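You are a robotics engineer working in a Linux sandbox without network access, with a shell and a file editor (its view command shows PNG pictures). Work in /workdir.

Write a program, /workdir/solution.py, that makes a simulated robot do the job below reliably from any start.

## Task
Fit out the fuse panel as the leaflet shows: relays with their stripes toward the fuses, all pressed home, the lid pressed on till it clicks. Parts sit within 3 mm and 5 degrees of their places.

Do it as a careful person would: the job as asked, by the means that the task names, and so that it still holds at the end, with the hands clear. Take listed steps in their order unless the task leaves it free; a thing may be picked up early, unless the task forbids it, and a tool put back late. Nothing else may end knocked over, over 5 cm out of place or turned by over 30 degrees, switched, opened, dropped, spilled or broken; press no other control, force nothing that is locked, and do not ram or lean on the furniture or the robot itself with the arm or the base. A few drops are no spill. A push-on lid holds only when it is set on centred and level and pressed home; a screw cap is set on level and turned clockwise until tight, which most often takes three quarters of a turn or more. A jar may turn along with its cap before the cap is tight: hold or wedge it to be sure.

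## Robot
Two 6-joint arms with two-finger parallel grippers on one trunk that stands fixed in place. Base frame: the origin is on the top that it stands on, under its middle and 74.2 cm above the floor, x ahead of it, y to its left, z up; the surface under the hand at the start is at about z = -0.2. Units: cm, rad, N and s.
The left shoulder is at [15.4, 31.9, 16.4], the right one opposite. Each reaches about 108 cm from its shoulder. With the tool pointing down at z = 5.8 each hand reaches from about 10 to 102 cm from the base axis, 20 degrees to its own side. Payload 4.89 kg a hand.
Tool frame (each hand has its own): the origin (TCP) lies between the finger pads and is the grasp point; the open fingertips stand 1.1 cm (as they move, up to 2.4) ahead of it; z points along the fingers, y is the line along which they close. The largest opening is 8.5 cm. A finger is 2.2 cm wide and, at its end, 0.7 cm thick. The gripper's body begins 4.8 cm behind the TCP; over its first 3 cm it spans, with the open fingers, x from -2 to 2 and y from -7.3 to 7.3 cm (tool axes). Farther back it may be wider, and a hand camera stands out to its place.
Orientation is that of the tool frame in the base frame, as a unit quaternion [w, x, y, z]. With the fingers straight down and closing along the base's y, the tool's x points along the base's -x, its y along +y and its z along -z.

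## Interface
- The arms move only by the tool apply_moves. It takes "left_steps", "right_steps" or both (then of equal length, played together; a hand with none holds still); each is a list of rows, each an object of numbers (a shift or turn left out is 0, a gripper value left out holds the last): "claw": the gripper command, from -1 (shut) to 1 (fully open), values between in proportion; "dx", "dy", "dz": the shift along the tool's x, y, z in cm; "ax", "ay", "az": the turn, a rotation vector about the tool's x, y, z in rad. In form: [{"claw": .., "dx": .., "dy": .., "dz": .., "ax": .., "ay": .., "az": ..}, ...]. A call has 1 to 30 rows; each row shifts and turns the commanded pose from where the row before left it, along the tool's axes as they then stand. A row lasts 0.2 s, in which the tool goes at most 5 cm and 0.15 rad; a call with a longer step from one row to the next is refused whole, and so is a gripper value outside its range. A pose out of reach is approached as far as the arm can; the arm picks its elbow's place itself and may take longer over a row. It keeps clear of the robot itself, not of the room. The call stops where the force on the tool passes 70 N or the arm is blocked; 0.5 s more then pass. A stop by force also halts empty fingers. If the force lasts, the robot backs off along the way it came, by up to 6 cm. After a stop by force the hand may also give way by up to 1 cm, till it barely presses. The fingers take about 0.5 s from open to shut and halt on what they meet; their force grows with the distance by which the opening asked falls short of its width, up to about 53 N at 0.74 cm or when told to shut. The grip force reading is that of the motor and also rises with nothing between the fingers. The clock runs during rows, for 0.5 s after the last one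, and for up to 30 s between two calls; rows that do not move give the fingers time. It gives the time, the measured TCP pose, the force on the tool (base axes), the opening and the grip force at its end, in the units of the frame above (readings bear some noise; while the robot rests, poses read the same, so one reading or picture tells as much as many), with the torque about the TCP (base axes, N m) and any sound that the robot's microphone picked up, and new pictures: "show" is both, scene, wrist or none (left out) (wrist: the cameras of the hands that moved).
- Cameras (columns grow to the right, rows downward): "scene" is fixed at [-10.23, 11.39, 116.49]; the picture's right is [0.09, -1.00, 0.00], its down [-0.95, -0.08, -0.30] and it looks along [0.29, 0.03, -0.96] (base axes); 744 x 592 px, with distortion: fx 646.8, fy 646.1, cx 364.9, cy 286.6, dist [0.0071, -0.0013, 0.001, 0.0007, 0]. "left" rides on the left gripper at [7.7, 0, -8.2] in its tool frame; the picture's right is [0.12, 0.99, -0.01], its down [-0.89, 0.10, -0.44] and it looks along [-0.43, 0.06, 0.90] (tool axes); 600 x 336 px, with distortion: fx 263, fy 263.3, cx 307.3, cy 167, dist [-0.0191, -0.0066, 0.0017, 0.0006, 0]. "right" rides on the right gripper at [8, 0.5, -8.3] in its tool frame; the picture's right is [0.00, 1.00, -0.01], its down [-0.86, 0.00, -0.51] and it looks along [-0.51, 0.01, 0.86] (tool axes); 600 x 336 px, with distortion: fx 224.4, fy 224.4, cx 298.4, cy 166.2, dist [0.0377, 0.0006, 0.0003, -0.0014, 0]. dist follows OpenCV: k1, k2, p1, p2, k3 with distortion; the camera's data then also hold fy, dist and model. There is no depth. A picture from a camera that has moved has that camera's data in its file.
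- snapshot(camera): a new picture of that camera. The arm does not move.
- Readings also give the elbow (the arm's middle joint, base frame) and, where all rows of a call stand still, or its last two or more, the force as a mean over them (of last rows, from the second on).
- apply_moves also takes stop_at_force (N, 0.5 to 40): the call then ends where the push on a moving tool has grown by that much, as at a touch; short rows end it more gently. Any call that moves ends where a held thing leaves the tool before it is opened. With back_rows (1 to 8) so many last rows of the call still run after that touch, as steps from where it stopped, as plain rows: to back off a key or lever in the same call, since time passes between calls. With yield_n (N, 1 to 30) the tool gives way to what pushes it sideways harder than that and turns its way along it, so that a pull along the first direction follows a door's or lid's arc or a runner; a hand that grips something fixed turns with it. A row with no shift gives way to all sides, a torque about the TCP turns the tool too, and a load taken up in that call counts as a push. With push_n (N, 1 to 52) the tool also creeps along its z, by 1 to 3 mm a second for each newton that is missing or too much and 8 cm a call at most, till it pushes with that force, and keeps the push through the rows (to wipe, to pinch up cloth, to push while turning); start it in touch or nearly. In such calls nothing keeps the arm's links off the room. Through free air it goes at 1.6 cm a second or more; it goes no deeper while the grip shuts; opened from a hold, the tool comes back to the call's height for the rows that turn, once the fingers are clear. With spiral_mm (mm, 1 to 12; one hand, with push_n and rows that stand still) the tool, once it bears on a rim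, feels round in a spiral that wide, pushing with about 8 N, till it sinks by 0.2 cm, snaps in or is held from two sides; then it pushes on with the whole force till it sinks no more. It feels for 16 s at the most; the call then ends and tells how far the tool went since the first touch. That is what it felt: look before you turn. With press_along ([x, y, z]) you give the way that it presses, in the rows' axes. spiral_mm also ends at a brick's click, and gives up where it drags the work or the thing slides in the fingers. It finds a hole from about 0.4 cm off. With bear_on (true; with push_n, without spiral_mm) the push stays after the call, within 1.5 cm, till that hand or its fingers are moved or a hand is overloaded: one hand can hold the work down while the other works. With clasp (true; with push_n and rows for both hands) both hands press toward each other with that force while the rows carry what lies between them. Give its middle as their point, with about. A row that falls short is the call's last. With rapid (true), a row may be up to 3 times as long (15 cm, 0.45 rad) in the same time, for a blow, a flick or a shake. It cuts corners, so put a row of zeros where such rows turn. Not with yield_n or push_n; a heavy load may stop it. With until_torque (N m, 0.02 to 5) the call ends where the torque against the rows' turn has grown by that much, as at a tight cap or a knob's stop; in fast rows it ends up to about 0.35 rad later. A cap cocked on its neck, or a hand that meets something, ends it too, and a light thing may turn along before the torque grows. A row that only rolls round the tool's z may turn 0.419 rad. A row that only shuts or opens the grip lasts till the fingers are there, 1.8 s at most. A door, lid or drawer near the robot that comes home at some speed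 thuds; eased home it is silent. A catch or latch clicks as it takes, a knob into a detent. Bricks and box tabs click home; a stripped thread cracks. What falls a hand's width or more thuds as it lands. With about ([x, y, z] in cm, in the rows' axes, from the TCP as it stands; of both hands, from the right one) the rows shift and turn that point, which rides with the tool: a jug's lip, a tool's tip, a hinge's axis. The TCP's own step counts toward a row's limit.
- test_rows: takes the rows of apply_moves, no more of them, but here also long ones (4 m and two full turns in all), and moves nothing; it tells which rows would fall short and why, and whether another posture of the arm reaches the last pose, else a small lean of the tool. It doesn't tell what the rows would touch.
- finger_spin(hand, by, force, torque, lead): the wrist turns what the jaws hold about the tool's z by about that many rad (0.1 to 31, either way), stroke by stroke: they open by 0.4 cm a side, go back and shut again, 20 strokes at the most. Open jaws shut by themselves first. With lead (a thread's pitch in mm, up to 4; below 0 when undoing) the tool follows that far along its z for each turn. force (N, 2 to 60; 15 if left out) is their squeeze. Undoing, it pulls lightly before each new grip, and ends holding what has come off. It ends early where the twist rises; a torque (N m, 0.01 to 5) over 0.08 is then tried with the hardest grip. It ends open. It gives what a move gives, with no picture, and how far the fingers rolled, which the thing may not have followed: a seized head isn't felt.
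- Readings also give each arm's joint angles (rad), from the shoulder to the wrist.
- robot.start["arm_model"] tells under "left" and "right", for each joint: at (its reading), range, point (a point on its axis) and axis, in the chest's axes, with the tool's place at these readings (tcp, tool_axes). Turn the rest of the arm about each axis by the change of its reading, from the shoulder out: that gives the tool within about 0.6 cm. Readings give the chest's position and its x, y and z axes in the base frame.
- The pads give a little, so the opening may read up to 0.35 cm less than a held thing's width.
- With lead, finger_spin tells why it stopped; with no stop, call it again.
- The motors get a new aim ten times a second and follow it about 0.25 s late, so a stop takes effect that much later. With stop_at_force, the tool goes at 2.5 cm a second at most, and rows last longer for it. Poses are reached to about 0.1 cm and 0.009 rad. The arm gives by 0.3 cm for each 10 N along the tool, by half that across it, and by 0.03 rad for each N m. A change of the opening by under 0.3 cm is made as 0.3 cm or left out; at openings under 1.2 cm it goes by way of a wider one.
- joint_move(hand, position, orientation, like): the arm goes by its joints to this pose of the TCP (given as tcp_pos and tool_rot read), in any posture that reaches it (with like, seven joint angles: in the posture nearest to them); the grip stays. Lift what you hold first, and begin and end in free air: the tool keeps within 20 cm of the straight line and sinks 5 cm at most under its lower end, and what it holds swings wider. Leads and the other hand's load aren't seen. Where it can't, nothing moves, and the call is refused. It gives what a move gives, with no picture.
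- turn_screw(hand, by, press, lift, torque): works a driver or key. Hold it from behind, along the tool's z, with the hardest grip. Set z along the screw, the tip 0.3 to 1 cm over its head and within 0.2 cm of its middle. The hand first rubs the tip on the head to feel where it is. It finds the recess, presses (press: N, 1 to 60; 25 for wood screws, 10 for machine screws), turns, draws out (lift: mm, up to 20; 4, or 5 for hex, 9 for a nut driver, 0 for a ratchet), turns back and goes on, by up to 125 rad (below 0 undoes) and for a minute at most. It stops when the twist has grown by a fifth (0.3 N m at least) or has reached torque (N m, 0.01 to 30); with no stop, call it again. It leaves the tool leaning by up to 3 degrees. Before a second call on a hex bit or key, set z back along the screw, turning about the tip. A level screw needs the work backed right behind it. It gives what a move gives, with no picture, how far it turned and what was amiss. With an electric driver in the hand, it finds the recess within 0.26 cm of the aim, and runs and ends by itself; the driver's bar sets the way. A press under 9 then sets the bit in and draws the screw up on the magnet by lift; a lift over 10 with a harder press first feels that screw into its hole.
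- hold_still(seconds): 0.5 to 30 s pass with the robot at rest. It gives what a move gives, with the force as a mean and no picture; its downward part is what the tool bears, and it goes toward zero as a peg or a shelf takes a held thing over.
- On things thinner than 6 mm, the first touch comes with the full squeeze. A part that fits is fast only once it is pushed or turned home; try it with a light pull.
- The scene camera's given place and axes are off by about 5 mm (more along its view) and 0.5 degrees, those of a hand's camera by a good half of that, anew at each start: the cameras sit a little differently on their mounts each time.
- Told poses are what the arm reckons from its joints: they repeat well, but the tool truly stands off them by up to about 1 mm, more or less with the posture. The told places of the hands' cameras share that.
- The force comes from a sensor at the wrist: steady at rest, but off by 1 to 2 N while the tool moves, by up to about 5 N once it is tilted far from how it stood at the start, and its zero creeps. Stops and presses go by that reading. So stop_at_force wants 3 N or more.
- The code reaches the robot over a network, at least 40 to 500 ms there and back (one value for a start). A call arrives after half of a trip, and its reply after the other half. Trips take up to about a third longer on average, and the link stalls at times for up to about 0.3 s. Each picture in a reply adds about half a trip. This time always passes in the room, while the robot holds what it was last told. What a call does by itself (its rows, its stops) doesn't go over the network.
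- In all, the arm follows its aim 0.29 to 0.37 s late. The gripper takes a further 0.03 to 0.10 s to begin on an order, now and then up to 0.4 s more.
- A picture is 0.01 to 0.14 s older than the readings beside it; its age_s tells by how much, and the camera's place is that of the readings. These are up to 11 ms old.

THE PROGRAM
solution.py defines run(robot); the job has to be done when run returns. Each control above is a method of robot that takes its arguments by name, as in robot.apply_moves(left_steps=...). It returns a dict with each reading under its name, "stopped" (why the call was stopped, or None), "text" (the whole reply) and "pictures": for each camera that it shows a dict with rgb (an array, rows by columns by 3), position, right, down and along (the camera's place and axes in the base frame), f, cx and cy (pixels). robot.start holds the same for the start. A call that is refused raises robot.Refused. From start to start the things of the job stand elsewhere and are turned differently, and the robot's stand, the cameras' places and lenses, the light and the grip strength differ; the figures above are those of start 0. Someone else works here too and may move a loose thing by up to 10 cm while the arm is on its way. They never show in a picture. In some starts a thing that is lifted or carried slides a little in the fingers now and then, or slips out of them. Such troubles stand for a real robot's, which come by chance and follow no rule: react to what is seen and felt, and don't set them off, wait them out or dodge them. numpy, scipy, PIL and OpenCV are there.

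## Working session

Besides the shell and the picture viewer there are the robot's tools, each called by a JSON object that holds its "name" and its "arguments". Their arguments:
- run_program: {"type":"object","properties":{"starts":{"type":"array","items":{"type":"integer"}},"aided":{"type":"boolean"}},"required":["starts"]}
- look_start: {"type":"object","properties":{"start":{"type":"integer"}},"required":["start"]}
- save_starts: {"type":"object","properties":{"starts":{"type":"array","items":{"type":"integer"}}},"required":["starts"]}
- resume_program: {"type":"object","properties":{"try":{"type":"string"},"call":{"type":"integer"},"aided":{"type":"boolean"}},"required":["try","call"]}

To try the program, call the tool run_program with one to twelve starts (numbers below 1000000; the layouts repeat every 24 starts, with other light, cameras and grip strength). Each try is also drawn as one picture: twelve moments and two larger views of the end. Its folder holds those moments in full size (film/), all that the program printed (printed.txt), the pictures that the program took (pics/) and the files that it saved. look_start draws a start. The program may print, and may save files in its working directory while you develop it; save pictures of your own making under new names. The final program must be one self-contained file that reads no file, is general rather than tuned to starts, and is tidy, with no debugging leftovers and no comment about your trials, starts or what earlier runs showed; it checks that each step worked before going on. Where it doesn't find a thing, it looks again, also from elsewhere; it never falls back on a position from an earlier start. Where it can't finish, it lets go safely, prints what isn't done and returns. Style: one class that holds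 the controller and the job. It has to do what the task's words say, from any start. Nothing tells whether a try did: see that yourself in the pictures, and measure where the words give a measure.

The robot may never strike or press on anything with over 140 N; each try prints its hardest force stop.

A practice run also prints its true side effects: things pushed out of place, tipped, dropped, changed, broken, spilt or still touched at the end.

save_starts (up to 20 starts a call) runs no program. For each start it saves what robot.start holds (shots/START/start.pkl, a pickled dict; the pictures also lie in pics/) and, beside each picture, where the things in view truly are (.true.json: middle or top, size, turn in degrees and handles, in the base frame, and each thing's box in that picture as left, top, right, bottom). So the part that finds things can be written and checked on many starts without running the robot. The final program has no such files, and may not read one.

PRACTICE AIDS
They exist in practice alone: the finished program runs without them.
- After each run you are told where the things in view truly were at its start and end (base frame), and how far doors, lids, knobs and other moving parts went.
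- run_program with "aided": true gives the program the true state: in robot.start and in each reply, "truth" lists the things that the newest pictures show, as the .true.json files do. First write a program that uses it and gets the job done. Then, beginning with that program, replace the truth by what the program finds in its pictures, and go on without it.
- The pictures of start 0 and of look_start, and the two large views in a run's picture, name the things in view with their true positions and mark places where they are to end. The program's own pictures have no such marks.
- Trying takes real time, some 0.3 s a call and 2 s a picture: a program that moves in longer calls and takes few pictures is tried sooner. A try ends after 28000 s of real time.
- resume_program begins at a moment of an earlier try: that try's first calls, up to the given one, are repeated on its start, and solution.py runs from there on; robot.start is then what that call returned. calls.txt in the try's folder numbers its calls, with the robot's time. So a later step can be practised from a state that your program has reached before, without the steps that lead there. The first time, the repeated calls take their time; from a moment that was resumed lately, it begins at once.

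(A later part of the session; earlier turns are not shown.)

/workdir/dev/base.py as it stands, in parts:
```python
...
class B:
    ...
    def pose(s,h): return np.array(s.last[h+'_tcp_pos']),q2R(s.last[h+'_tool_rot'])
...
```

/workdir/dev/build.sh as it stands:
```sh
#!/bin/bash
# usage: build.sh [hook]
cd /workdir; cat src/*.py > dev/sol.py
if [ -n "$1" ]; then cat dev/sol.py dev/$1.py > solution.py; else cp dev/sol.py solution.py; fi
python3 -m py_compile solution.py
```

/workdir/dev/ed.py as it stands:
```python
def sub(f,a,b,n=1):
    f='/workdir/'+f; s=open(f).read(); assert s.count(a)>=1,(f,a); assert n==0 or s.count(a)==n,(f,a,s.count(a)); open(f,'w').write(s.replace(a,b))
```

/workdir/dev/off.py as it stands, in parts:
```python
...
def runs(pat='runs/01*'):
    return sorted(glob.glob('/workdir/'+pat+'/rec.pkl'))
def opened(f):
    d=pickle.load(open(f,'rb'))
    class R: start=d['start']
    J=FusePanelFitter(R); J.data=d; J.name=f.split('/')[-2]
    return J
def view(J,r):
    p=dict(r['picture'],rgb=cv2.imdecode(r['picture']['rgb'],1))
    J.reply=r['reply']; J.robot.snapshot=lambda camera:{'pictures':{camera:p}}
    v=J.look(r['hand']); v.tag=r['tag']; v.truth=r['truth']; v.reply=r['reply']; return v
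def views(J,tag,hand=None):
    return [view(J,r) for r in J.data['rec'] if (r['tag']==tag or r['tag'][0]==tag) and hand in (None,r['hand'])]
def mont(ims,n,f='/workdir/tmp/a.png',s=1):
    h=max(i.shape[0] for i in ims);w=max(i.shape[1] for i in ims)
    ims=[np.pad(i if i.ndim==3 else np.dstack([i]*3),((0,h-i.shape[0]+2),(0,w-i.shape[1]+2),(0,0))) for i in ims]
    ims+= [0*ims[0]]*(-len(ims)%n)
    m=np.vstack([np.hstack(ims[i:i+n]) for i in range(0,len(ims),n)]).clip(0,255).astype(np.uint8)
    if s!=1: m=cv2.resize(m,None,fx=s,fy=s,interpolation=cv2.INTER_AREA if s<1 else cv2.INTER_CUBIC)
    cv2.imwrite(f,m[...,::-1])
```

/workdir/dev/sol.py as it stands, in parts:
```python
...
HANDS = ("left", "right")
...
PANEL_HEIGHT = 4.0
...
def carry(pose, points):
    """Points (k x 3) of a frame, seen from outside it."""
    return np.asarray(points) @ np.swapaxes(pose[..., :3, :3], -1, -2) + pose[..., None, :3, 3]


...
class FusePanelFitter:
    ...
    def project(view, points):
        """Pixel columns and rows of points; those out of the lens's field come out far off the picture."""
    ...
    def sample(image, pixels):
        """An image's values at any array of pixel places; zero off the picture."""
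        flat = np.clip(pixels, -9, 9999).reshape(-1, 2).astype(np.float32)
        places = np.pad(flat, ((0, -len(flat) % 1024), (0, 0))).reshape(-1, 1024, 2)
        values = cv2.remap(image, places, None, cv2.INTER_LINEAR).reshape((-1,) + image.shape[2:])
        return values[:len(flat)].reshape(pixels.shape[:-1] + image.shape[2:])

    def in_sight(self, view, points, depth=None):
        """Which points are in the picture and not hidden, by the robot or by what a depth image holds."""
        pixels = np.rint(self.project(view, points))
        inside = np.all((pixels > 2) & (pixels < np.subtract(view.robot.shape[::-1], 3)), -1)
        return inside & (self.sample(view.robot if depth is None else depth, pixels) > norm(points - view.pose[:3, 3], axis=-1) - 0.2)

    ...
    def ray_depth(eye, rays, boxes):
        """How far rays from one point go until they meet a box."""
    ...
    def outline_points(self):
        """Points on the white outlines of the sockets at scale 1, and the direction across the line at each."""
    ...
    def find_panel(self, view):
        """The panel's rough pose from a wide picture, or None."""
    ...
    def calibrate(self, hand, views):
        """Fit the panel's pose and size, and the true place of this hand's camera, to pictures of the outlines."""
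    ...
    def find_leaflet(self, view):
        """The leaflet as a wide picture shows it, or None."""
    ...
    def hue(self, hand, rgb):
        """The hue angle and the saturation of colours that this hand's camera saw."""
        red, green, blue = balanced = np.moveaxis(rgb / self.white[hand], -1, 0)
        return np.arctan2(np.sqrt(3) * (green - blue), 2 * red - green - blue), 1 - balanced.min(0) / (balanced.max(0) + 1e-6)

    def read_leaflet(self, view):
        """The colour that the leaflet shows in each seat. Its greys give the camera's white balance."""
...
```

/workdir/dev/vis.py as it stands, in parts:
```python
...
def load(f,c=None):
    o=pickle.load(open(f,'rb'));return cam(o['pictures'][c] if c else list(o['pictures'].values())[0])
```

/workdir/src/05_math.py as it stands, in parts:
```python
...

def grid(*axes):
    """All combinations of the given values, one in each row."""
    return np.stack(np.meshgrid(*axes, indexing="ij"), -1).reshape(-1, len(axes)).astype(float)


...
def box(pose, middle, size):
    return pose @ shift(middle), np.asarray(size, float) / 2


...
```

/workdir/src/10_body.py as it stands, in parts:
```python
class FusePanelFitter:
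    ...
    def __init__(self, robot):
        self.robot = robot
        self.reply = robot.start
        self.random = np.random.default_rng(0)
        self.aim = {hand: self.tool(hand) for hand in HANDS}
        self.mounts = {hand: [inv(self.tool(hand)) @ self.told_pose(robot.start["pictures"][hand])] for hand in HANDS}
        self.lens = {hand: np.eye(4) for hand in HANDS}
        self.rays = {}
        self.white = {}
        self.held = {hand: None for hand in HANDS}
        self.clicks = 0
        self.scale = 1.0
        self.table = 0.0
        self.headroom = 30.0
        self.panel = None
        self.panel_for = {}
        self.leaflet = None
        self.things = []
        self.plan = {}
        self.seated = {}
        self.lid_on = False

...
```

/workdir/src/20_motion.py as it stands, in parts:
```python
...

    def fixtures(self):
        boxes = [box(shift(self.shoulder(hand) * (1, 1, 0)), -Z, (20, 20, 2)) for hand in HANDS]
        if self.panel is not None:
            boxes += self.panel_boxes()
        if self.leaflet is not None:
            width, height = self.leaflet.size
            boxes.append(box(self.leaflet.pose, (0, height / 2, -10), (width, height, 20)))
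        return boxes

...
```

{"name": "run_program", "arguments": {"starts": [41,42,43,44,45,46,47,31], "aided": true}}

```text
start 41: the program ran to its end; ended at 161 s after 75 calls; force stops 0; side effects: none; picture: runs/013_start41/film.png
truly, at the start (base frame, cm): blade fuse middle [14.9, 17.2, 0.1], turned 137.0 degrees; blade fuse middle [42.8, 31.4, 0.1], turned -51.0 degrees; blade fuse middle [21.4, 15.7, 0.1], turned 121.0 degrees; blade fuse middle [43.3, 20.7, 0.1], turned -89.0 degrees; blade fuse middle [18.0, -0.7, 0.1], turned 114.0 degrees; blade fuse middle [34.9, 49.3, 0.1], turned -93.0 degrees; blade fuse middle [45.0, 13.0, 0.1], turned -93.0 degrees; blade fuse middle [44.1, 0.2, 0.1], turned 159.0 degrees; blade fuse middle [34.8, 16.8, 0.1], turned -8.0 degrees; cube relay middle [16.1, -9.2, 0.9], turned 169.0 degrees; cube relay middle [34.7, -17.6, 0.9], turned 163.0 degrees; cube relay middle [13.0, -15.0, 0.9], turned -55.0 degrees; cube relay middle [43.7, -7.3, 0.9], turned -30.0 degrees; panel lid middle [49.9, -28.8, 2.8], turned -129.0 degrees; fuse panel leaflet middle [59.9, 9.7, 12.3], turned -88.0 degrees; relay holder middle [28.7, -32.3, 0.6], turned -106.0 degrees
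truly, at the end (base frame, cm): blade fuse middle [14.9, 17.2, 0.1], turned 137.0 degrees; blade fuse middle [42.8, 31.4, 0.1], turned -51.0 degrees; blade fuse middle [21.4, 15.7, 0.1], turned 121.0 degrees; blade fuse middle [43.3, 20.7, 0.1], turned -89.0 degrees; blade fuse middle [18.0, -0.7, 0.1], turned 114.0 degrees; blade fuse middle [34.9, 49.3, 0.1], turned -93.0 degrees; blade fuse middle [19.0, 38.3, 0.1], turned 174.0 degrees; blade fuse middle [45.0, 13.0, 0.1], turned -93.0 degrees; blade fuse middle [44.1, 0.2, 0.1], turned 159.0 degrees; blade fuse middle [34.8, 16.8, 0.1], turned -8.0 degrees; cube relay middle [16.1, -9.2, 0.9], turned 169.0 degrees; cube relay middle [34.7, -17.6, 0.9], turned 163.0 degrees; cube relay middle [13.0, -15.0, 0.9], turned -55.0 degrees; cube relay middle [11.7, -30.3, 0.9], turned 116.0 degrees; cube relay middle [43.7, -7.3, 0.9], turned -30.0 degrees; panel lid middle [49.9, -28.8, 2.8], turned -129.0 degrees
19

start 42: the program ran to its end; ended at 124 s after 73 calls; force stops 0; side effects: none; picture: runs/013_start42/film.png
truly, at the start (base frame, cm): blade fuse middle [18.1, 27.9, 0.3], turned 15.0 degrees; blade fuse middle [51.6, 4.5, 0.3], turned -148.0 degrees; blade fuse middle [19.5, 2.1, 0.3], turned 82.0 degrees; blade fuse middle [43.6, 16.4, 0.3], turned 54.0 degrees; blade fuse middle [49.1, 51.4, 0.3], turned -36.0 degrees; blade fuse middle [49.7, 21.7, 0.3], turned -62.0 degrees; blade fuse middle [20.2, 15.8, 0.3], turned -56.0 degrees; blade fuse middle [48.3, 30.8, 0.3], turned 109.0 degrees; blade fuse middle [28.2, 35.9, 0.3], turned 138.0 degrees; blade fuse middle [29.8, 21.4, 0.3], turned 72.0 degrees; cube relay middle [39.9, -29.6, 1.1], turned 56.0 degrees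; cube relay middle [33.1, -10.7, 1.1], turned 53.0 degrees; cube relay middle [41.3, -21.4, 1.1], turned -92.0 degrees; cube relay middle [5.5, -23.4, 1.1], turned 131.0 degrees; cube relay middle [31.8, -19.7, 1.1], turned -9.0 degrees; panel lid middle [44.5, -7.9, 3.0], turned -101.0 degrees
truly, at the end (base frame, cm): blade fuse middle [18.1, 27.9, 0.3], turned 15.0 degrees; blade fuse middle [51.6, 4.5, 0.3], turned -148.0 degrees; blade fuse middle [19.5, 2.1, 0.3], turned 82.0 degrees; blade fuse middle [43.6, 16.4, 0.3], turned 54.0 degrees; blade fuse middle [49.1, 51.4, 0.3], turned -36.0 degrees; blade fuse middle [20.2, 15.8, 0.3], turned -56.0 degrees; blade fuse middle [28.2, 35.9, 0.3], turned 138.0 degrees; blade fuse middle [29.8, 21.4, 0.3], turned 72.0 degrees; cube relay middle [39.9, -29.6, 1.1], turned 56.0 degrees; cube relay middle [33.1, -10.7, 1.1], turned 53.0 degrees; cube relay middle [41.3, -21.4, 1.1], turned -92.0 degrees; cube relay middle [5.5, -23.4, 1.1], turned 131.0 degrees; cube relay middle [31.8, -19.7, 1.1], turned -9.0 degrees; panel lid middle [44.5, -7.9, 3.0], turned -101.0 degrees; relay holder middle [20.9, -23.3, 0.8], turned -99.0 degrees; fuse panel leaflet middle [64.5, -3.0, 13.0], turned -100.0 degrees
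16

start 43: the program ran to its end; ended at 133 s after 73 calls; force stops 0; side effects: none; picture: runs/013_start43/film.png
truly, at the start (base frame, cm): blade fuse middle [15.0, 14.5, 0.0], turned -46.0 degrees; blade fuse middle [49.2, 11.1, 0.0], turned -104.0 degrees; blade fuse middle [5.0, 26.9, 0.0], turned 91.0 degrees; blade fuse middle [40.3, 7.8, 0.0], turned 15.0 degrees; blade fuse middle [35.9, 20.7, 0.0], turned -130.0 degrees; blade fuse middle [9.5, 22.4, 0.0], turned 121.0 degrees; blade fuse middle [44.4, 31.4, 0.0], turned 180.0 degrees; blade fuse middle [44.2, 16.2, 0.0], turned -56.0 degrees; cube relay middle [17.9, -4.2, 0.8], turned -122.0 degrees; cube relay middle [48.7, 0.8, 0.8], turned 80.0 degrees; cube relay middle [15.4, -18.4, 0.8], turned 157.0 degrees; cube relay middle [31.7, -17.1, 2.3], turned -3.0 degrees; cube relay middle [21.7, -12.2, 0.8], turned -9.0 degrees; panel lid middle [47.4, -21.6, 2.7], turned -81.0 degrees; fuse panel leaflet middle [64.3, 10.2, 12.1], turned -79.0 degrees; relay holder middle [32.0, -17.2, 0.5], turned -79.0 degrees
truly, at the end (base frame, cm): blade fuse middle [15.0, 14.5, 0.0], turned -46.0 degrees; blade fuse middle [49.2, 11.1, 0.0], turned -104.0 degrees; blade fuse middle [5.0, 26.9, 0.0], turned 91.0 degrees; blade fuse middle [40.3, 7.8, 0.0], turned 15.0 degrees; blade fuse middle [14.8, 48.8, 0.0], turned -142.0 degrees; blade fuse middle [35.9, 20.7, 0.0], turned -130.0 degrees; blade fuse middle [9.5, 22.4, 0.0], turned 121.0 degrees; blade fuse middle [44.4, 31.4, 0.0], turned 180.0 degrees; blade fuse middle [12.4, 29.6, 0.0], turned -173.0 degrees; blade fuse middle [44.2, 16.2, 0.0], turned -56.0 degrees; cube relay middle [17.9, -4.2, 0.8], turned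 -122.0 degrees; cube relay middle [48.7, 0.8, 0.8], turned 80.0 degrees; cube relay middle [15.4, -18.4, 0.8], turned 157.0 degrees; cube relay middle [21.7, -12.2, 0.8], turned -9.0 degrees; panel lid middle [47.4, -21.6, 2.7], turned -81.0 degrees; relay holder middle [32.0, -17.2, 0.5], turned -79.0 degrees
19

start 44: the program ran to its end; ended at 128 s after 75 calls; force stops 0; side effects: none; picture: runs/013_start44/film.png
truly, at the start (base frame, cm): blade fuse middle [25.1, 57.2, 0.0], turned -4.0 degrees; blade fuse middle [18.4, 36.2, 0.0], turned -10.0 degrees; blade fuse middle [46.9, 51.4, 0.0], turned 157.0 degrees; blade fuse middle [41.7, 22.4, 0.0], turned 3.0 degrees; blade fuse middle [18.1, 43.9, 0.0], turned 48.0 degrees; blade fuse middle [29.5, 28.5, 0.0], turned -97.0 degrees; blade fuse middle [13.1, 22.1, 0.0], turned -64.0 degrees; blade fuse middle [43.3, 12.1, 0.0], turned -6.0 degrees; blade fuse middle [44.1, 28.1, 0.0], turned -2.0 degrees; cube relay middle [46.8, 4.5, 0.9], turned -90.0 degrees; cube relay middle [8.6, -20.4, 0.9], turned 146.0 degrees; cube relay middle [14.3, -5.2, 0.9], turned 69.0 degrees; cube relay middle [16.4, 10.0, 0.9], turned 160.0 degrees; cube relay middle [14.5, -19.4, 0.9], turned -66.0 degrees; panel lid middle [35.1, -20.7, 2.8], turned 86.0 degrees; fuse holder middle [38.9, 39.0, 0.6], turned -131.0 degrees
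truly, at the end (base frame, cm): blade fuse middle [46.9, 51.4, 0.0], turned 157.0 degrees; blade fuse middle [41.7, 22.4, 0.0], turned 3.0 degrees; blade fuse middle [18.1, 43.9, 0.0], turned 48.0 degrees; blade fuse middle [10.4, 30.3, 0.0], turned -170.0 degrees; blade fuse middle [13.1, 22.1, 0.0], turned -64.0 degrees; blade fuse middle [43.3, 12.1, 0.0], turned -6.0 degrees; blade fuse middle [44.1, 28.1, 0.0], turned -2.0 degrees; cube relay middle [46.8, 4.5, 0.9], turned -90.0 degrees; cube relay middle [8.6, -20.4, 0.9], turned 146.0 degrees; cube relay middle [14.3, -5.2, 0.9], turned 69.0 degrees; cube relay middle [16.4, 10.0, 0.9], turned 160.0 degrees; cube relay middle [14.5, -19.4, 0.9], turned -66.0 degrees; panel lid middle [35.1, -20.7, 2.8], turned 86.0 degrees; relay holder middle [22.4, -12.2, 0.6], turned -95.0 degrees; fuse holder middle [38.9, 39.0, 0.6], turned -131.0 degrees; fuse panel leaflet middle [63.1, 1.3, 12.8], turned -103.0 degrees
19

start 45: the program ran to its end; ended at 144 s after 76 calls; force stops 0; side effects: none; picture: runs/013_start45/film.png
truly, at the start (base frame, cm): blade fuse middle [17.1, 14.6, 0.2], turned 165.0 degrees; blade fuse middle [39.0, 38.1, 0.2], turned 122.0 degrees; blade fuse middle [48.1, 19.9, 0.2], turned 23.0 degrees; blade fuse middle [17.4, 32.0, 0.2], turned -85.0 degrees; blade fuse middle [12.8, 21.6, 0.2], turned 157.0 degrees; blade fuse middle [26.3, 49.7, 0.2], turned -71.0 degrees; blade fuse middle [41.4, 32.2, 0.2], turned -21.0 degrees; blade fuse middle [32.6, 47.7, 0.2], turned -99.0 degrees; blade fuse middle [41.2, 5.5, 0.2], turned -138.0 degrees; blade fuse middle [40.1, 12.6, 0.2], turned 77.0 degrees; cube relay middle [18.2, -9.6, 1.1], turned -117.0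 degrees; cube relay middle [17.2, 4.1, 1.1], turned -149.0 degrees; panel lid middle [47.9, -28.3, 3.0], turned 0.0 degrees; fuse panel leaflet middle [63.2, 4.7, 12.7], turned -88.0 degrees; fuse holder middle [28.8, 33.2, 0.7], turned -97.0 degrees; relay holder middle [27.4, -24.2, 0.7], turned -139.0 degrees
truly, at the end (base frame, cm): blade fuse middle [17.1, 14.6, 0.2], turned 165.0 degrees; blade fuse middle [39.0, 38.1, 0.2], turned 122.0 degrees; blade fuse middle [48.1, 19.9, 0.2], turned 23.0 degrees; blade fuse middle [17.4, 32.0, 0.2], turned -85.0 degrees; blade fuse middle [12.8, 21.6, 0.2], turned 157.0 degrees; blade fuse middle [26.3, 49.7, 0.2], turned -71.0 degrees; blade fuse middle [41.4, 32.2, 0.2], turned -21.0 degrees; blade fuse middle [32.6, 47.7, 0.2], turned -99.0 degrees; blade fuse middle [41.2, 5.5, 0.2], turned -138.0 degrees; blade fuse middle [40.1, 12.6, 0.2], turned 77.0 degrees; cube relay middle [18.2, -9.6, 1.1], turned -117.0 degrees; cube relay middle [13.0, -21.5, 1.1], turned -4.0 degrees; cube relay middle [4.6, -29.9, 1.1], turned -17.0 degrees; cube relay middle [17.2, 4.1, 1.1], turned -149.0 degrees; cube relay middle [9.4, -4.7, 1.1], turned 11.0 degrees; panel lid middle [47.9, -28.3, 3.0], turned 0.0 degrees
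19

start 46: the program ran to its end; ended at 126 s after 73 calls; force stops 0; side effects: none; picture: runs/013_start46/film.png
truly, at the start (base frame, cm): blade fuse middle [39.6, 23.9, -0.4], turned -4.0 degrees; blade fuse middle [30.8, 48.3, -0.4], turned -113.0 degrees; blade fuse middle [26.5, 22.9, -0.4], turned 146.0 degrees; blade fuse middle [8.4, 3.2, -0.4], turned 41.0 degrees; blade fuse middle [33.0, 24.2, -0.4], turned -69.0 degrees; blade fuse middle [8.1, 12.6, -0.4], turned 90.0 degrees; blade fuse middle [42.3, 33.9, -0.4], turned -27.0 degrees; blade fuse middle [-0.3, 30.6, -0.4], turned 116.0 degrees; blade fuse middle [22.9, -4.0, -0.3], turned 102.0 degrees; cube relay middle [41.6, 14.7, 0.6], turned 148.0 degrees; cube relay middle [41.5, -1.2, 0.6], turned -23.0 degrees; cube relay middle [36.0, 8.4, 0.6], turned -155.0 degrees; cube relay middle [7.0, -12.9, 0.6], turned 166.0 degrees; cube relay middle [15.1, -8.7, 0.6], turned 69.0 degrees; panel lid middle [42.6, -24.2, 2.5], turned -116.0 degrees; fuse panel leaflet middle [60.3, 16.5, 11.7], turned -84.0 degrees
truly, at the end (base frame, cm): blade fuse middle [39.6, 23.9, -0.4], turned -4.0 degrees; blade fuse middle [6.9, 30.1, -0.4], turned 82.0 degrees; blade fuse middle [30.8, 48.3, -0.4], turned -113.0 degrees; blade fuse middle [26.5, 22.9, -0.4], turned 146.0 degrees; blade fuse middle [8.4, 3.2, -0.4], turned 41.0 degrees; blade fuse middle [33.0, 24.2, -0.4], turned -69.0 degrees; blade fuse middle [8.1, 12.6, -0.4], turned 90.0 degrees; blade fuse middle [42.3, 33.9, -0.4], turned -27.0 degrees; blade fuse middle [-0.3, 30.6, -0.4], turned 116.0 degrees; blade fuse middle [22.9, -4.0, -0.3], turned 102.0 degrees; cube relay middle [41.6, 14.7, 0.6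], turned 148.0 degrees; cube relay middle [41.5, -1.2, 0.6], turned -23.0 degrees; cube relay middle [36.0, 8.4, 0.6], turned -155.0 degrees; cube relay middle [7.0, -12.9, 0.6], turned 166.0 degrees; cube relay middle [15.1, -8.7, 0.6], turned 69.0 degrees; panel lid middle [42.6, -24.2, 2.5], turned -116.0 degrees
18

start 47: the program ran to its end; ended at 159 s after 76 calls; force stops 0; side effects: none; picture: runs/013_start47/film.png
truly, at the start (base frame, cm): blade fuse middle [52.9, 32.5, 0.0], turned -131.0 degrees; blade fuse middle [33.5, 47.7, 0.0], turned 1.0 degrees; blade fuse middle [45.5, 9.3, 0.0], turned -159.0 degrees; blade fuse middle [14.1, 28.3, 0.0], turned 27.0 degrees; blade fuse middle [47.1, -4.2, 0.0], turned -135.0 degrees; blade fuse middle [41.5, 15.8, 0.0], turned 138.0 degrees; blade fuse middle [38.8, 39.9, 0.0], turned 82.0 degrees; blade fuse middle [9.9, 23.2, 0.0], turned 65.0 degrees; blade fuse middle [15.5, 17.1, 0.0], turned 169.0 degrees; blade fuse middle [21.3, 20.7, 0.0], turned -104.0 degrees; cube relay middle [29.1, -42.6, 0.9], turned -143.0 degrees; cube relay middle [45.0, -11.1, 0.9], turned -41.0 degrees; cube relay middle [27.0, -19.9, 0.9], turned 42.0 degrees; cube relay middle [4.9, -12.6, 0.9], turned 108.0 degrees; panel lid middle [38.2, -24.5, 2.8], turned -89.0 degrees; fuse panel leaflet middle [64.1, 1.1, 12.5], turned -92.0 degrees
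truly, at the end (base frame, cm): blade fuse middle [45.5, 9.3, 0.0], turned -159.0 degrees; blade fuse middle [14.1, 28.3, 0.0], turned 27.0 degrees; blade fuse middle [47.1, -4.2, 0.0], turned -135.0 degrees; blade fuse middle [41.5, 15.8, 0.0], turned 138.0 degrees; blade fuse middle [9.9, 23.2, 0.0], turned 65.0 degrees; blade fuse middle [15.5, 17.1, 0.0], turned 169.0 degrees; blade fuse middle [21.3, 20.7, 0.0], turned -104.0 degrees; cube relay middle [15.7, -38.3, 0.9], turned 24.0 degrees; cube relay middle [29.1, -42.6, 0.9], turned -143.0 degrees; cube relay middle [45.0, -11.1, 0.9], turned -41.0 degrees; cube relay middle [27.0, -19.9, 0.9], turned 42.0 degrees; cube relay middle [4.9, -12.6, 0.9], turned 108.0 degrees; panel lid middle [38.2, -24.5, 2.8], turned -89.0 degrees; fuse panel leaflet middle [64.1, 1.1, 12.5], turned -92.0 degrees; relay holder middle [20.5, -19.9, 0.5], turned -58.0 degrees; fuse holder middle [33.7, 29.1, 0.5], turned -108.0 degrees
19

start 31: the program ran to its end; ended at 163 s after 77 calls; force stops 0; side effects: none; picture: runs/013_start31/film.png
truly, at the start (base frame, cm): 
truly, at the end (base frame, cm): blade fuse middle [13.3, 28.0, 0.4], turned -113.0 degrees; blade fuse middle [39.4, 28.2, 0.4], turned -35.0 degrees; blade fuse middle [33.0, 47.6, 0.4], turned -30.0 degrees; blade fuse middle [12.9, 12.4, 0.4], turned -41.0 degrees; blade fuse middle [46.1, 28.2, 0.4], turned -153.0 degrees; blade fuse middle [43.0, -5.2, 0.4], turned 120.0 degrees; blade fuse middle [40.8, 8.7, 0.4], turned 151.0 degrees; blade fuse middle [43.5, 16.0, 0.4], turned -173.0 degrees; cube relay middle [32.3, -12.7, 1.3], turned -36.0 degrees; cube relay middle [4.1, -26.7, 1.3], turned 132.0 degrees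; cube relay middle [10.5, -14.3, 1.3], turned 25.0 degrees; cube relay middle [37.0, 1.8, 1.3], turned 4.0 degrees; cube relay middle [25.9, -40.5, 1.3], turned 62.0 degrees; panel lid middle [45.2, -27.7, 3.2], turned 107.0 degrees; relay holder middle [18.2, -27.3, 0.9], turned -91.0 degrees
18
```

```bash
cd /workdir
python3 - <<'E'
import sys; sys.path.insert(0,'dev')
from off import *
J=opened(runs('runs/012_start40')[0]); w=views(J,'wide'); c=views(J,'cal')
J.panel=J.find_panel(w[0]); J.scale=.96; print(J.panel)
ims=[]
for v in w+c:
    im=v.picture['rgb'].copy()
    for p in J.project(v,carry(J.panel,J.outline_points()[0]*.96)): cv2.circle(im,tuple(np.int32(p.clip(-99,999))),1,(255,0,0),-1)
    ims.append(im)
mont(ims,3)
E
```

```text
[[-0.18  0.98  0.   28.27]
 [-0.98 -0.18  0.    3.58]
 [ 0.    0.    1.    3.5 ]
 [ 0.    0.    0.    1.  ]]
```

View /workdir/tmp/a.png

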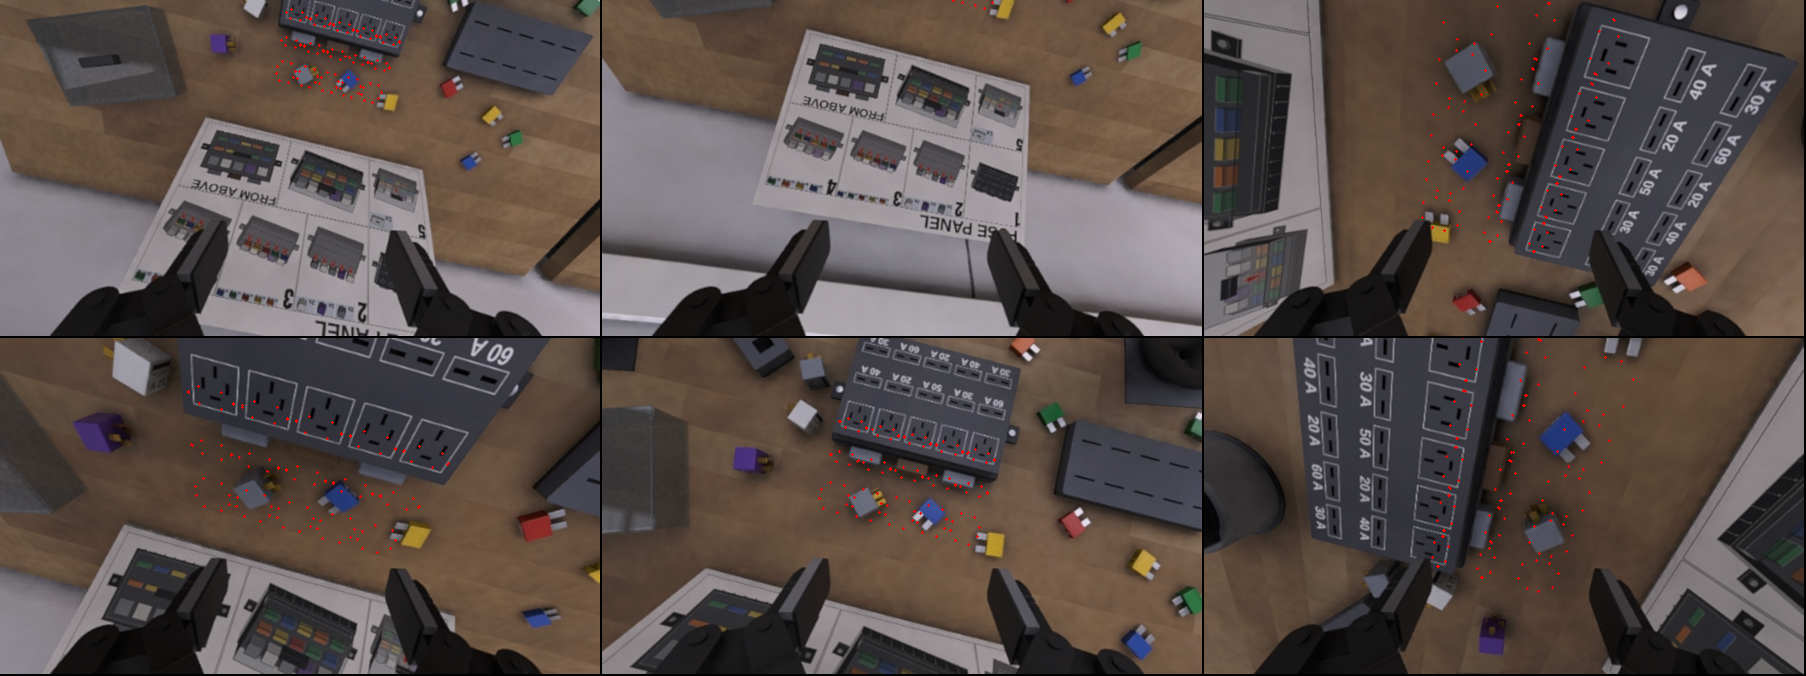

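```bash
cd /workdir; cat > src/50_things.py <<'E'

    # ------------------------------------------------------------------ loose things

    def appraise(self, view, boxes):
        """Note for each pixel how far off the known things are, and how surely something else shows there."""
        size = view.robot.shape[::-1]
        eye, rays = view.pose[:3, 3], self.rays[view.hand][1::3, 1::3] @ view.pose[:3, :3].T
        known, bench = (cv2.resize(self.ray_depth(eye, rays, group), size, interpolation=cv2.INTER_NEAREST)
                        for group in (boxes, [self.bench()]))
        view.depth = np.minimum(view.robot, known)
        tone = view.tone - self.tone(100 * self.white[view.hand]) * np.float32((0, 1, 1))
        bare = tone[bench < view.depth]
        if len(bare) > 5000:
            self.wood[view.hand] = np.median(bare, 0)
        view.wood = wood = self.wood[view.hand]
        chroma, light = tone[..., 1:], tone[..., 0] - wood[0]
        share = np.clip(chroma @ wood[1:] / (wood[1:] @ wood[1:]), 0.8, 1.25)
        view.odd = ramp(norm(chroma - share[..., None] * wood[1:], axis=-1), 0.08, 0.2)
        dull = cv2.dilate(np.uint8(known < 999), np.ones((7, 7))) > 0
        view.odd[dull] *= np.maximum(ramp(norm(chroma, axis=-1), 0.25, 0.4), ramp(light, -0.1, 0.15))[dull]
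E
python3 - <<'E'
import sys; sys.path.insert(0,'dev')
from ed import sub
sub('src/05_math.py','def grid(','''def ramp(value, low, high):
    return np.clip((value - low) / (high - low), 0, 1)


def grid(''')
sub('src/20_motion.py','    def fixtures(self):','''    def bench(self):
        return box(self.panel, (0, 4, -PANEL_HEIGHT * self.scale - 1), (126, 80, 2))

    def fixtures(self):''')
sub('src/10_body.py','        self.white = {}\n','        self.white = {}\n        self.wood = {}\n')
E
dev/build.sh collect
cat >> dev/off.py <<'E'
import os
def allruns(): return [f for f in runs()+runs('old/011*') if 'start40' not in f and not re.search('011_start3[12]',f)]
def ready(f):
    J=opened(f); c=f.replace('rec.pkl','cal.pkl')
    if os.path.exists(c): vars(J).update(pickle.load(open(c,'rb'))); return J
    w=views(J,'wide'); J.panel=J.find_panel(w[0]); J.scale=.96; J.pal={}
    for h in ('right','left'): J.calibrate(h,views(J,'cal',h))
    J.leaflet=J.find_leaflet(views(J,'wide')[1])
    for h in ('right','left'):
        v=views(J,'leaf',h)
        if v: J.pal[h]=J.read_leaflet(v[0])
        else:
            m={k:np.median(np.vstack([x.picture['rgb'][:200].reshape(-1,3) for x in views(J,'survey',k)])+.1,0) for k in HANDS}
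            g=J.white['right']*m['left']/m['right']; J.white[h]=g/g.mean(); J.pal[h]=J.pal['right']/J.white['right']*J.white[h]
    pickle.dump({k:vars(J)[k] for k in 'panel scale table lens panel_for leaflet white pal mounts'.split()},open(c,'wb'))
    return J
E
python3 - <<'E'
import sys; sys.path.insert(0,'dev')
from off import *
ims=[];P=[]
for f in allruns():
    J=ready(f); T=J.data['truth']
    tz=np.median([t['foot_top_z'][0] for t in T]); s=[max(t['size'])/20.85 for t in T if 'lid' in t['name']][0]
    print(J.name,'table err %.2f scale err %.3f'%(J.table-tz,J.scale-s),J.panel[:2,3],J.panel_for['left'][:3,3]-J.panel_for['right'][:3,3],np.degrees(J.hue('left',J.pal['left'])[0][5:]).round().astype(int),J.pal['left'][:5].mean(1).round(), carry(inv(J.panel),[J.leaflet.pose[:3,3]])[0,:2])
    P+=[carry(inv(J.panel),[t['centre'] for t in T if 'leaf' not in t['name']])]
    g=carry(J.panel,grid(np.arange(55,-50,-.5),np.arange(-80,80,.5),[-3.5])[:,[1,0,2]]); acc=0;wt=0
    for v in views(J,'survey'):
        w=J.in_sight(v,g)/norm(g-v.pose[:3,3],axis=1)**6; acc=acc+w[:,None]*J.sample(v.picture['rgb'],J.project(v,g))/J.white[v.hand]; wt=wt+w
    ims.append((acc/(wt[:,None]+1e-30)).reshape(210,320,3))
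P=np.vstack(P); print(P.min(0),P.max(0))
mont(ims,5)
E
```

```text
012_start24 table err 0.10 scale err -0.002 [28.81  7.81] [ 0.02  0.   -0.04] [-136  137    9   50   25  136   26   50 -136  137] [197. 120. 144. 202. 144.] [-8.41 22.8 ]
012_start25 table err 0.00 scale err -0.002 [ 28.21 -10.94] [-0.01  0.02  0.04] [-147  123   -6   42   14  122   13   42 -146  123] [181. 105. 130. 187. 133.] [-2.53 26.35]
012_start26 table err 0.01 scale err 0.003 [27.02  4.82] [-0.03  0.02 -0.  ] [-143  130   -2   46   17  130   18   45 -142  129] [171.  97. 120. 174. 122.] [-7.22 24.89]
012_start27 table err 0.02 scale err 0.001 [29.46  6.83] [-0.02  0.03 -0.1 ] [-134  142    9   50   26  142   24   50 -134  141] [171.  96. 116. 166. 119.] [10.82 25.02]
012_start28 table err -0.05 scale err 0.001 [28.68 -4.96] [-0.02 -0.    0.06] [-139  133    0   46   20  133   19   47 -140  132] [159.  92. 111. 160. 113.] [-11.23  28.14]
012_start32 table err 0.01 scale err 0.004 [ 30.88 -14.84] [-0.02 -0.02  0.07] [-135  143   10   51   25  143   25   50 -135  143] [143.  81.  97. 141.  98.] [-7.   24.11]
012_start34 table err 0.03 scale err 0.001 [30.01  3.84] [ 0.03 -0.01  0.02] [-136  139    9   50   25  136   26   50 -136  138] [182. 105. 124. 179. 127.] [ 5.26 24.65]
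012_start36 table err 0.14 scale err -0.001 [29.31 -0.97] [ 0.08  0.04 -0.16] [-137  138    9   50   26  137   25   50 -138  138] [193. 114. 138. 197. 140.] [ 1.26 25.36]
012_start37 table err 0.02 scale err 0.003 [28.67  7.59] [-0.02  0.02 -0.12] [-138  134   10   50   25  137   25   49 -138  136] [162.  93. 113. 163. 118.] [12.53 25.87]
012_start38 table err -0.03 scale err 0.000 [ 26.13 -11.31] [-0.08  0.05  0.  ] [-139  132    4   48   22  132   21   47 -140  131] [136. 116. 191. 135. 193.] [ 2.15 26.86]
012_start39 table err -0.02 scale err 0.000 [29.31 -5.64] [ 0.03 -0.   -0.16] [-136  143   10   49   23  142   23   49 -136  142] [144.  83. 101. 148. 102.] [-2.36 19.86]
013_start31 table err -0.04 scale err -0.000 [23.68  0.37] [ 0.05 -0.03  0.01] [-141  130    3   47   20  131   19   47 -142  129] [155.  90. 109. 159. 114.] [-7.56 27.24]
013_start41 table err 0.01 scale err -0.001 [30.33  2.5 ] [-0.    0.   -0.03] [-139  128    2   45   19  132   18   46 -140  132] [133.  73.  86. 129.  90.] [-6.33 20.59]
013_start42 table err 0.15 scale err 0.003 [30.44  5.7 ] [-0.01  0.   -0.08] [-140  132    2   46   19  131   18   46 -141  131] [203. 117. 142. 203. 147.] [ 2.48 25.68]
013_start43 table err 0.04 scale err 0.004 [26.77  6.17] [ 0.01  0.02 -0.02] [-145  122   -7   42   13  123   13   41 -145  123] [154. 128. 221. 161. 229.] [ 2.71 28.73]
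013_start44 table err 0.09 scale err -0.003 [28.5 13.5] [-0.04  0.1  -0.12] [-136  135    7   48   21  137   20   47 -137  137] [ 96.  82. 143. 101. 147.] [ 7.85 26.25]
013_start45 table err 0.00 scale err -0.001 [26.61  5.5 ] [-0.12 -0.07 -0.02] [-139  128    1   47   19  129   18   45 -139  130] [153.  88. 107. 158. 110.] [ 2.26 27.39]
013_start46 table err 0.05 scale err 0.004 [23.76  8.06] [ 0.08 -0.02  0.11] [-141  130    1   46   20  130   19   46 -141  129] [161.  93. 115. 162. 111.] [-3.45 28.42]
013_start47 table err -0.00 scale err -0.000 [29.35  4.45] [-0.02 -0.06 -0.05] [-133  142   12   51   26  142   26   50 -133  143] [157.  89. 110. 160. 109.] [-0.09 25.8 ]
011_start29 table err 0.11 scale err 0.002 [31.04  0.64] [-0.18 -0.01 -0.03] [-136  141    7   48   22  139   22   48 -136  144] [ 93.  75. 127.  85. 126.] [-5.73 25.98]
011_start30 table err 0.07 scale err 0.001 [30.35  0.64] [ 0.03  0.   -0.1 ] [-138  136    6   48   21  136   23   49 -136  137] [145. 119. 193. 131. 185.] [-4.18 20.89]
011_start33 table err 0.01 scale err 0.005 [31.4   0.38] [-0.04  0.04 -0.05] [-139  137    3   47   19  137   20   47 -138  138] [ 78.  64. 108.  73. 110.] [-4.58 27.74]
011_start35 table err 0.05 scale err 0.002 [31.04  8.18] [-0.06 -0.02 -0.1 ] [-142  132   -4   43   15  131   14   43 -142  133] [155.  90. 109. 147.  97.] [-7.08 24.81]
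[-49.06 -26.15  -3.59] [46.9  24.29 -0.5 ]
```

View /workdir/tmp/a.png

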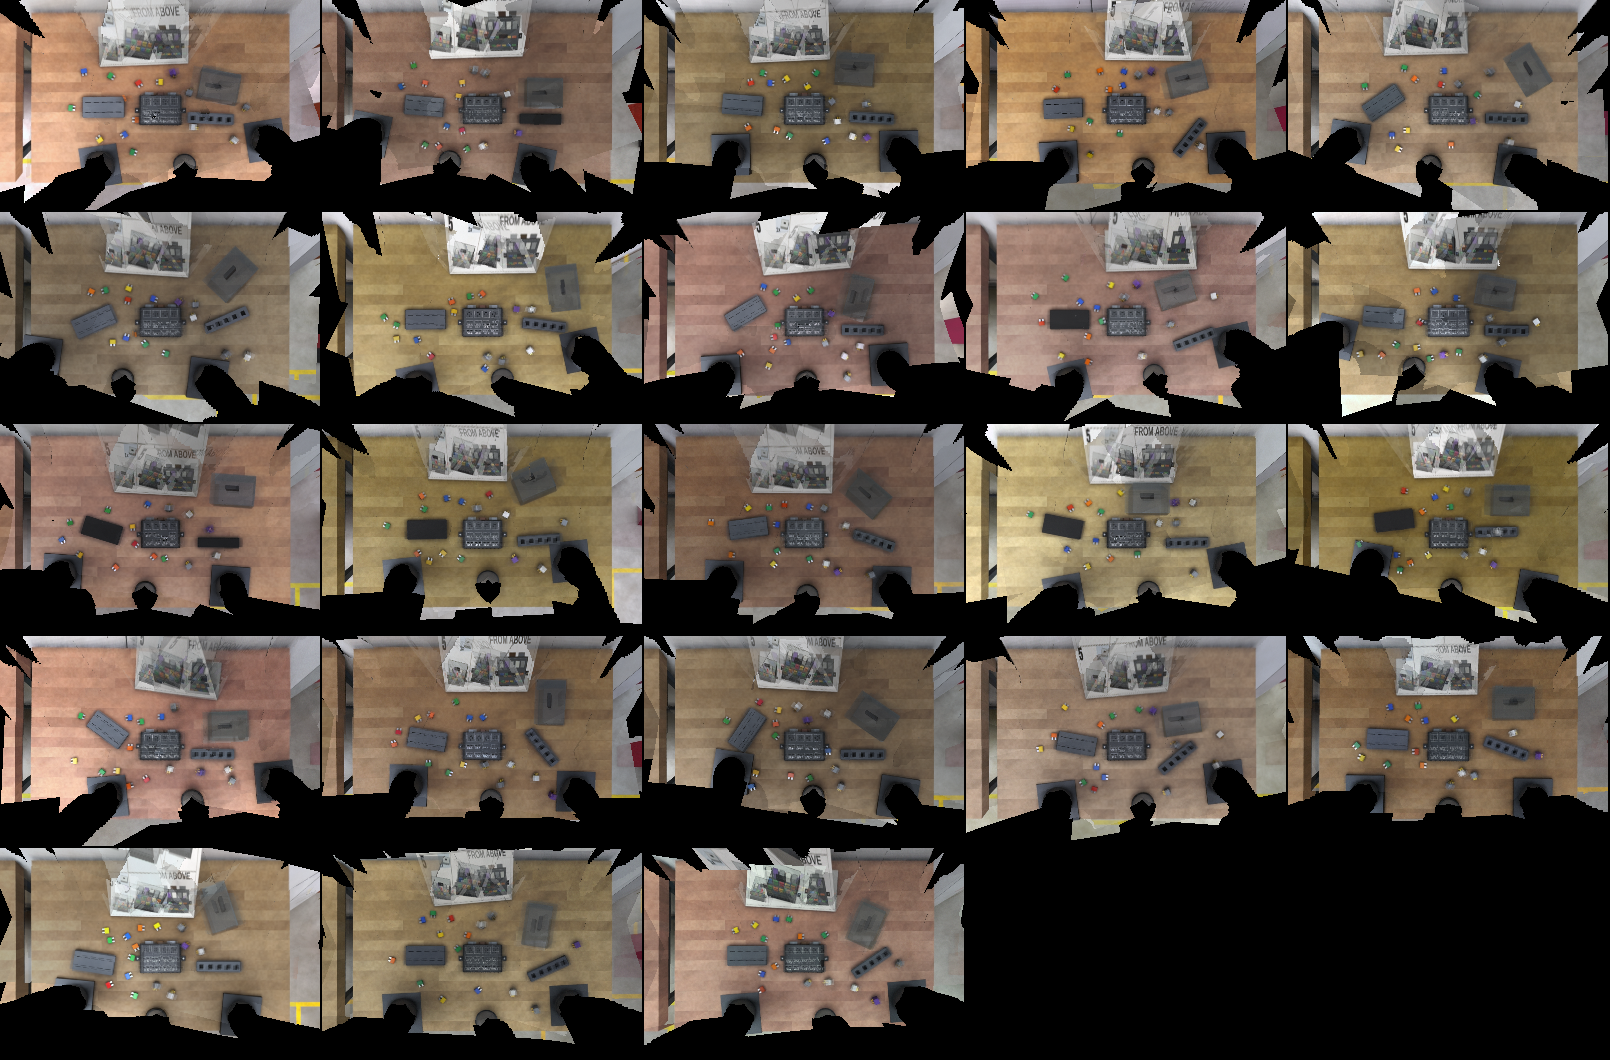

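```bash
cd /workdir; sed -i 's/(0, 4, -PANEL_HEIGHT/(0, 6, -PANEL_HEIGHT/' src/20_motion.py; dev/build.sh collect; python3 - <<'E'
import sys; sys.path.insert(0,'dev')
from off import *
ims=[]
for n,ks in (('start46',(7,9)),('start43',(7,)),('start36',(0,)),('start38',(4,)),('start42',(5,))):
    J=ready([f for f in allruns() if n in f][0]); V=views(J,'survey')
    if n=='start46': print([t['centre'] for t in J.data['truth'] if 'blade' in t['name']])
    for k in ks:
        v=V[k]; t=time.time(); J.appraise(v,J.fixtures()); print(v.wood,time.time()-t); ims+=[v.picture['rgb'],np.where((v.robot<999)[...,None],(80,0,0),255*v.odd[...,None])]
mont(ims,4,s=.75)
E
```

```text
[[39.6, 23.9, -0.4], [30.8, 48.3, -0.4], [26.5, 22.9, -0.4], [8.4, 3.2, -0.4], [33.0, 24.2, -0.4], [8.1, 12.6, -0.4], [42.3, 33.9, -0.4], [-0.3, 30.6, -0.4], [22.9, -4.0, -0.3], [6.9, 30.1, -0.4]]
[ 4.9   0.13 -0.18] 0.03355574607849121
[ 4.79  0.13 -0.18] 0.034631967544555664
[ 4.75  0.14 -0.45] 0.034055471420288086
[ 4.54  0.22 -0.06] 0.034947872161865234
[ 4.52  0.11 -0.22] 0.0333251953125
[ 5.07  0.09 -0.28] 0.03337287902832031
```

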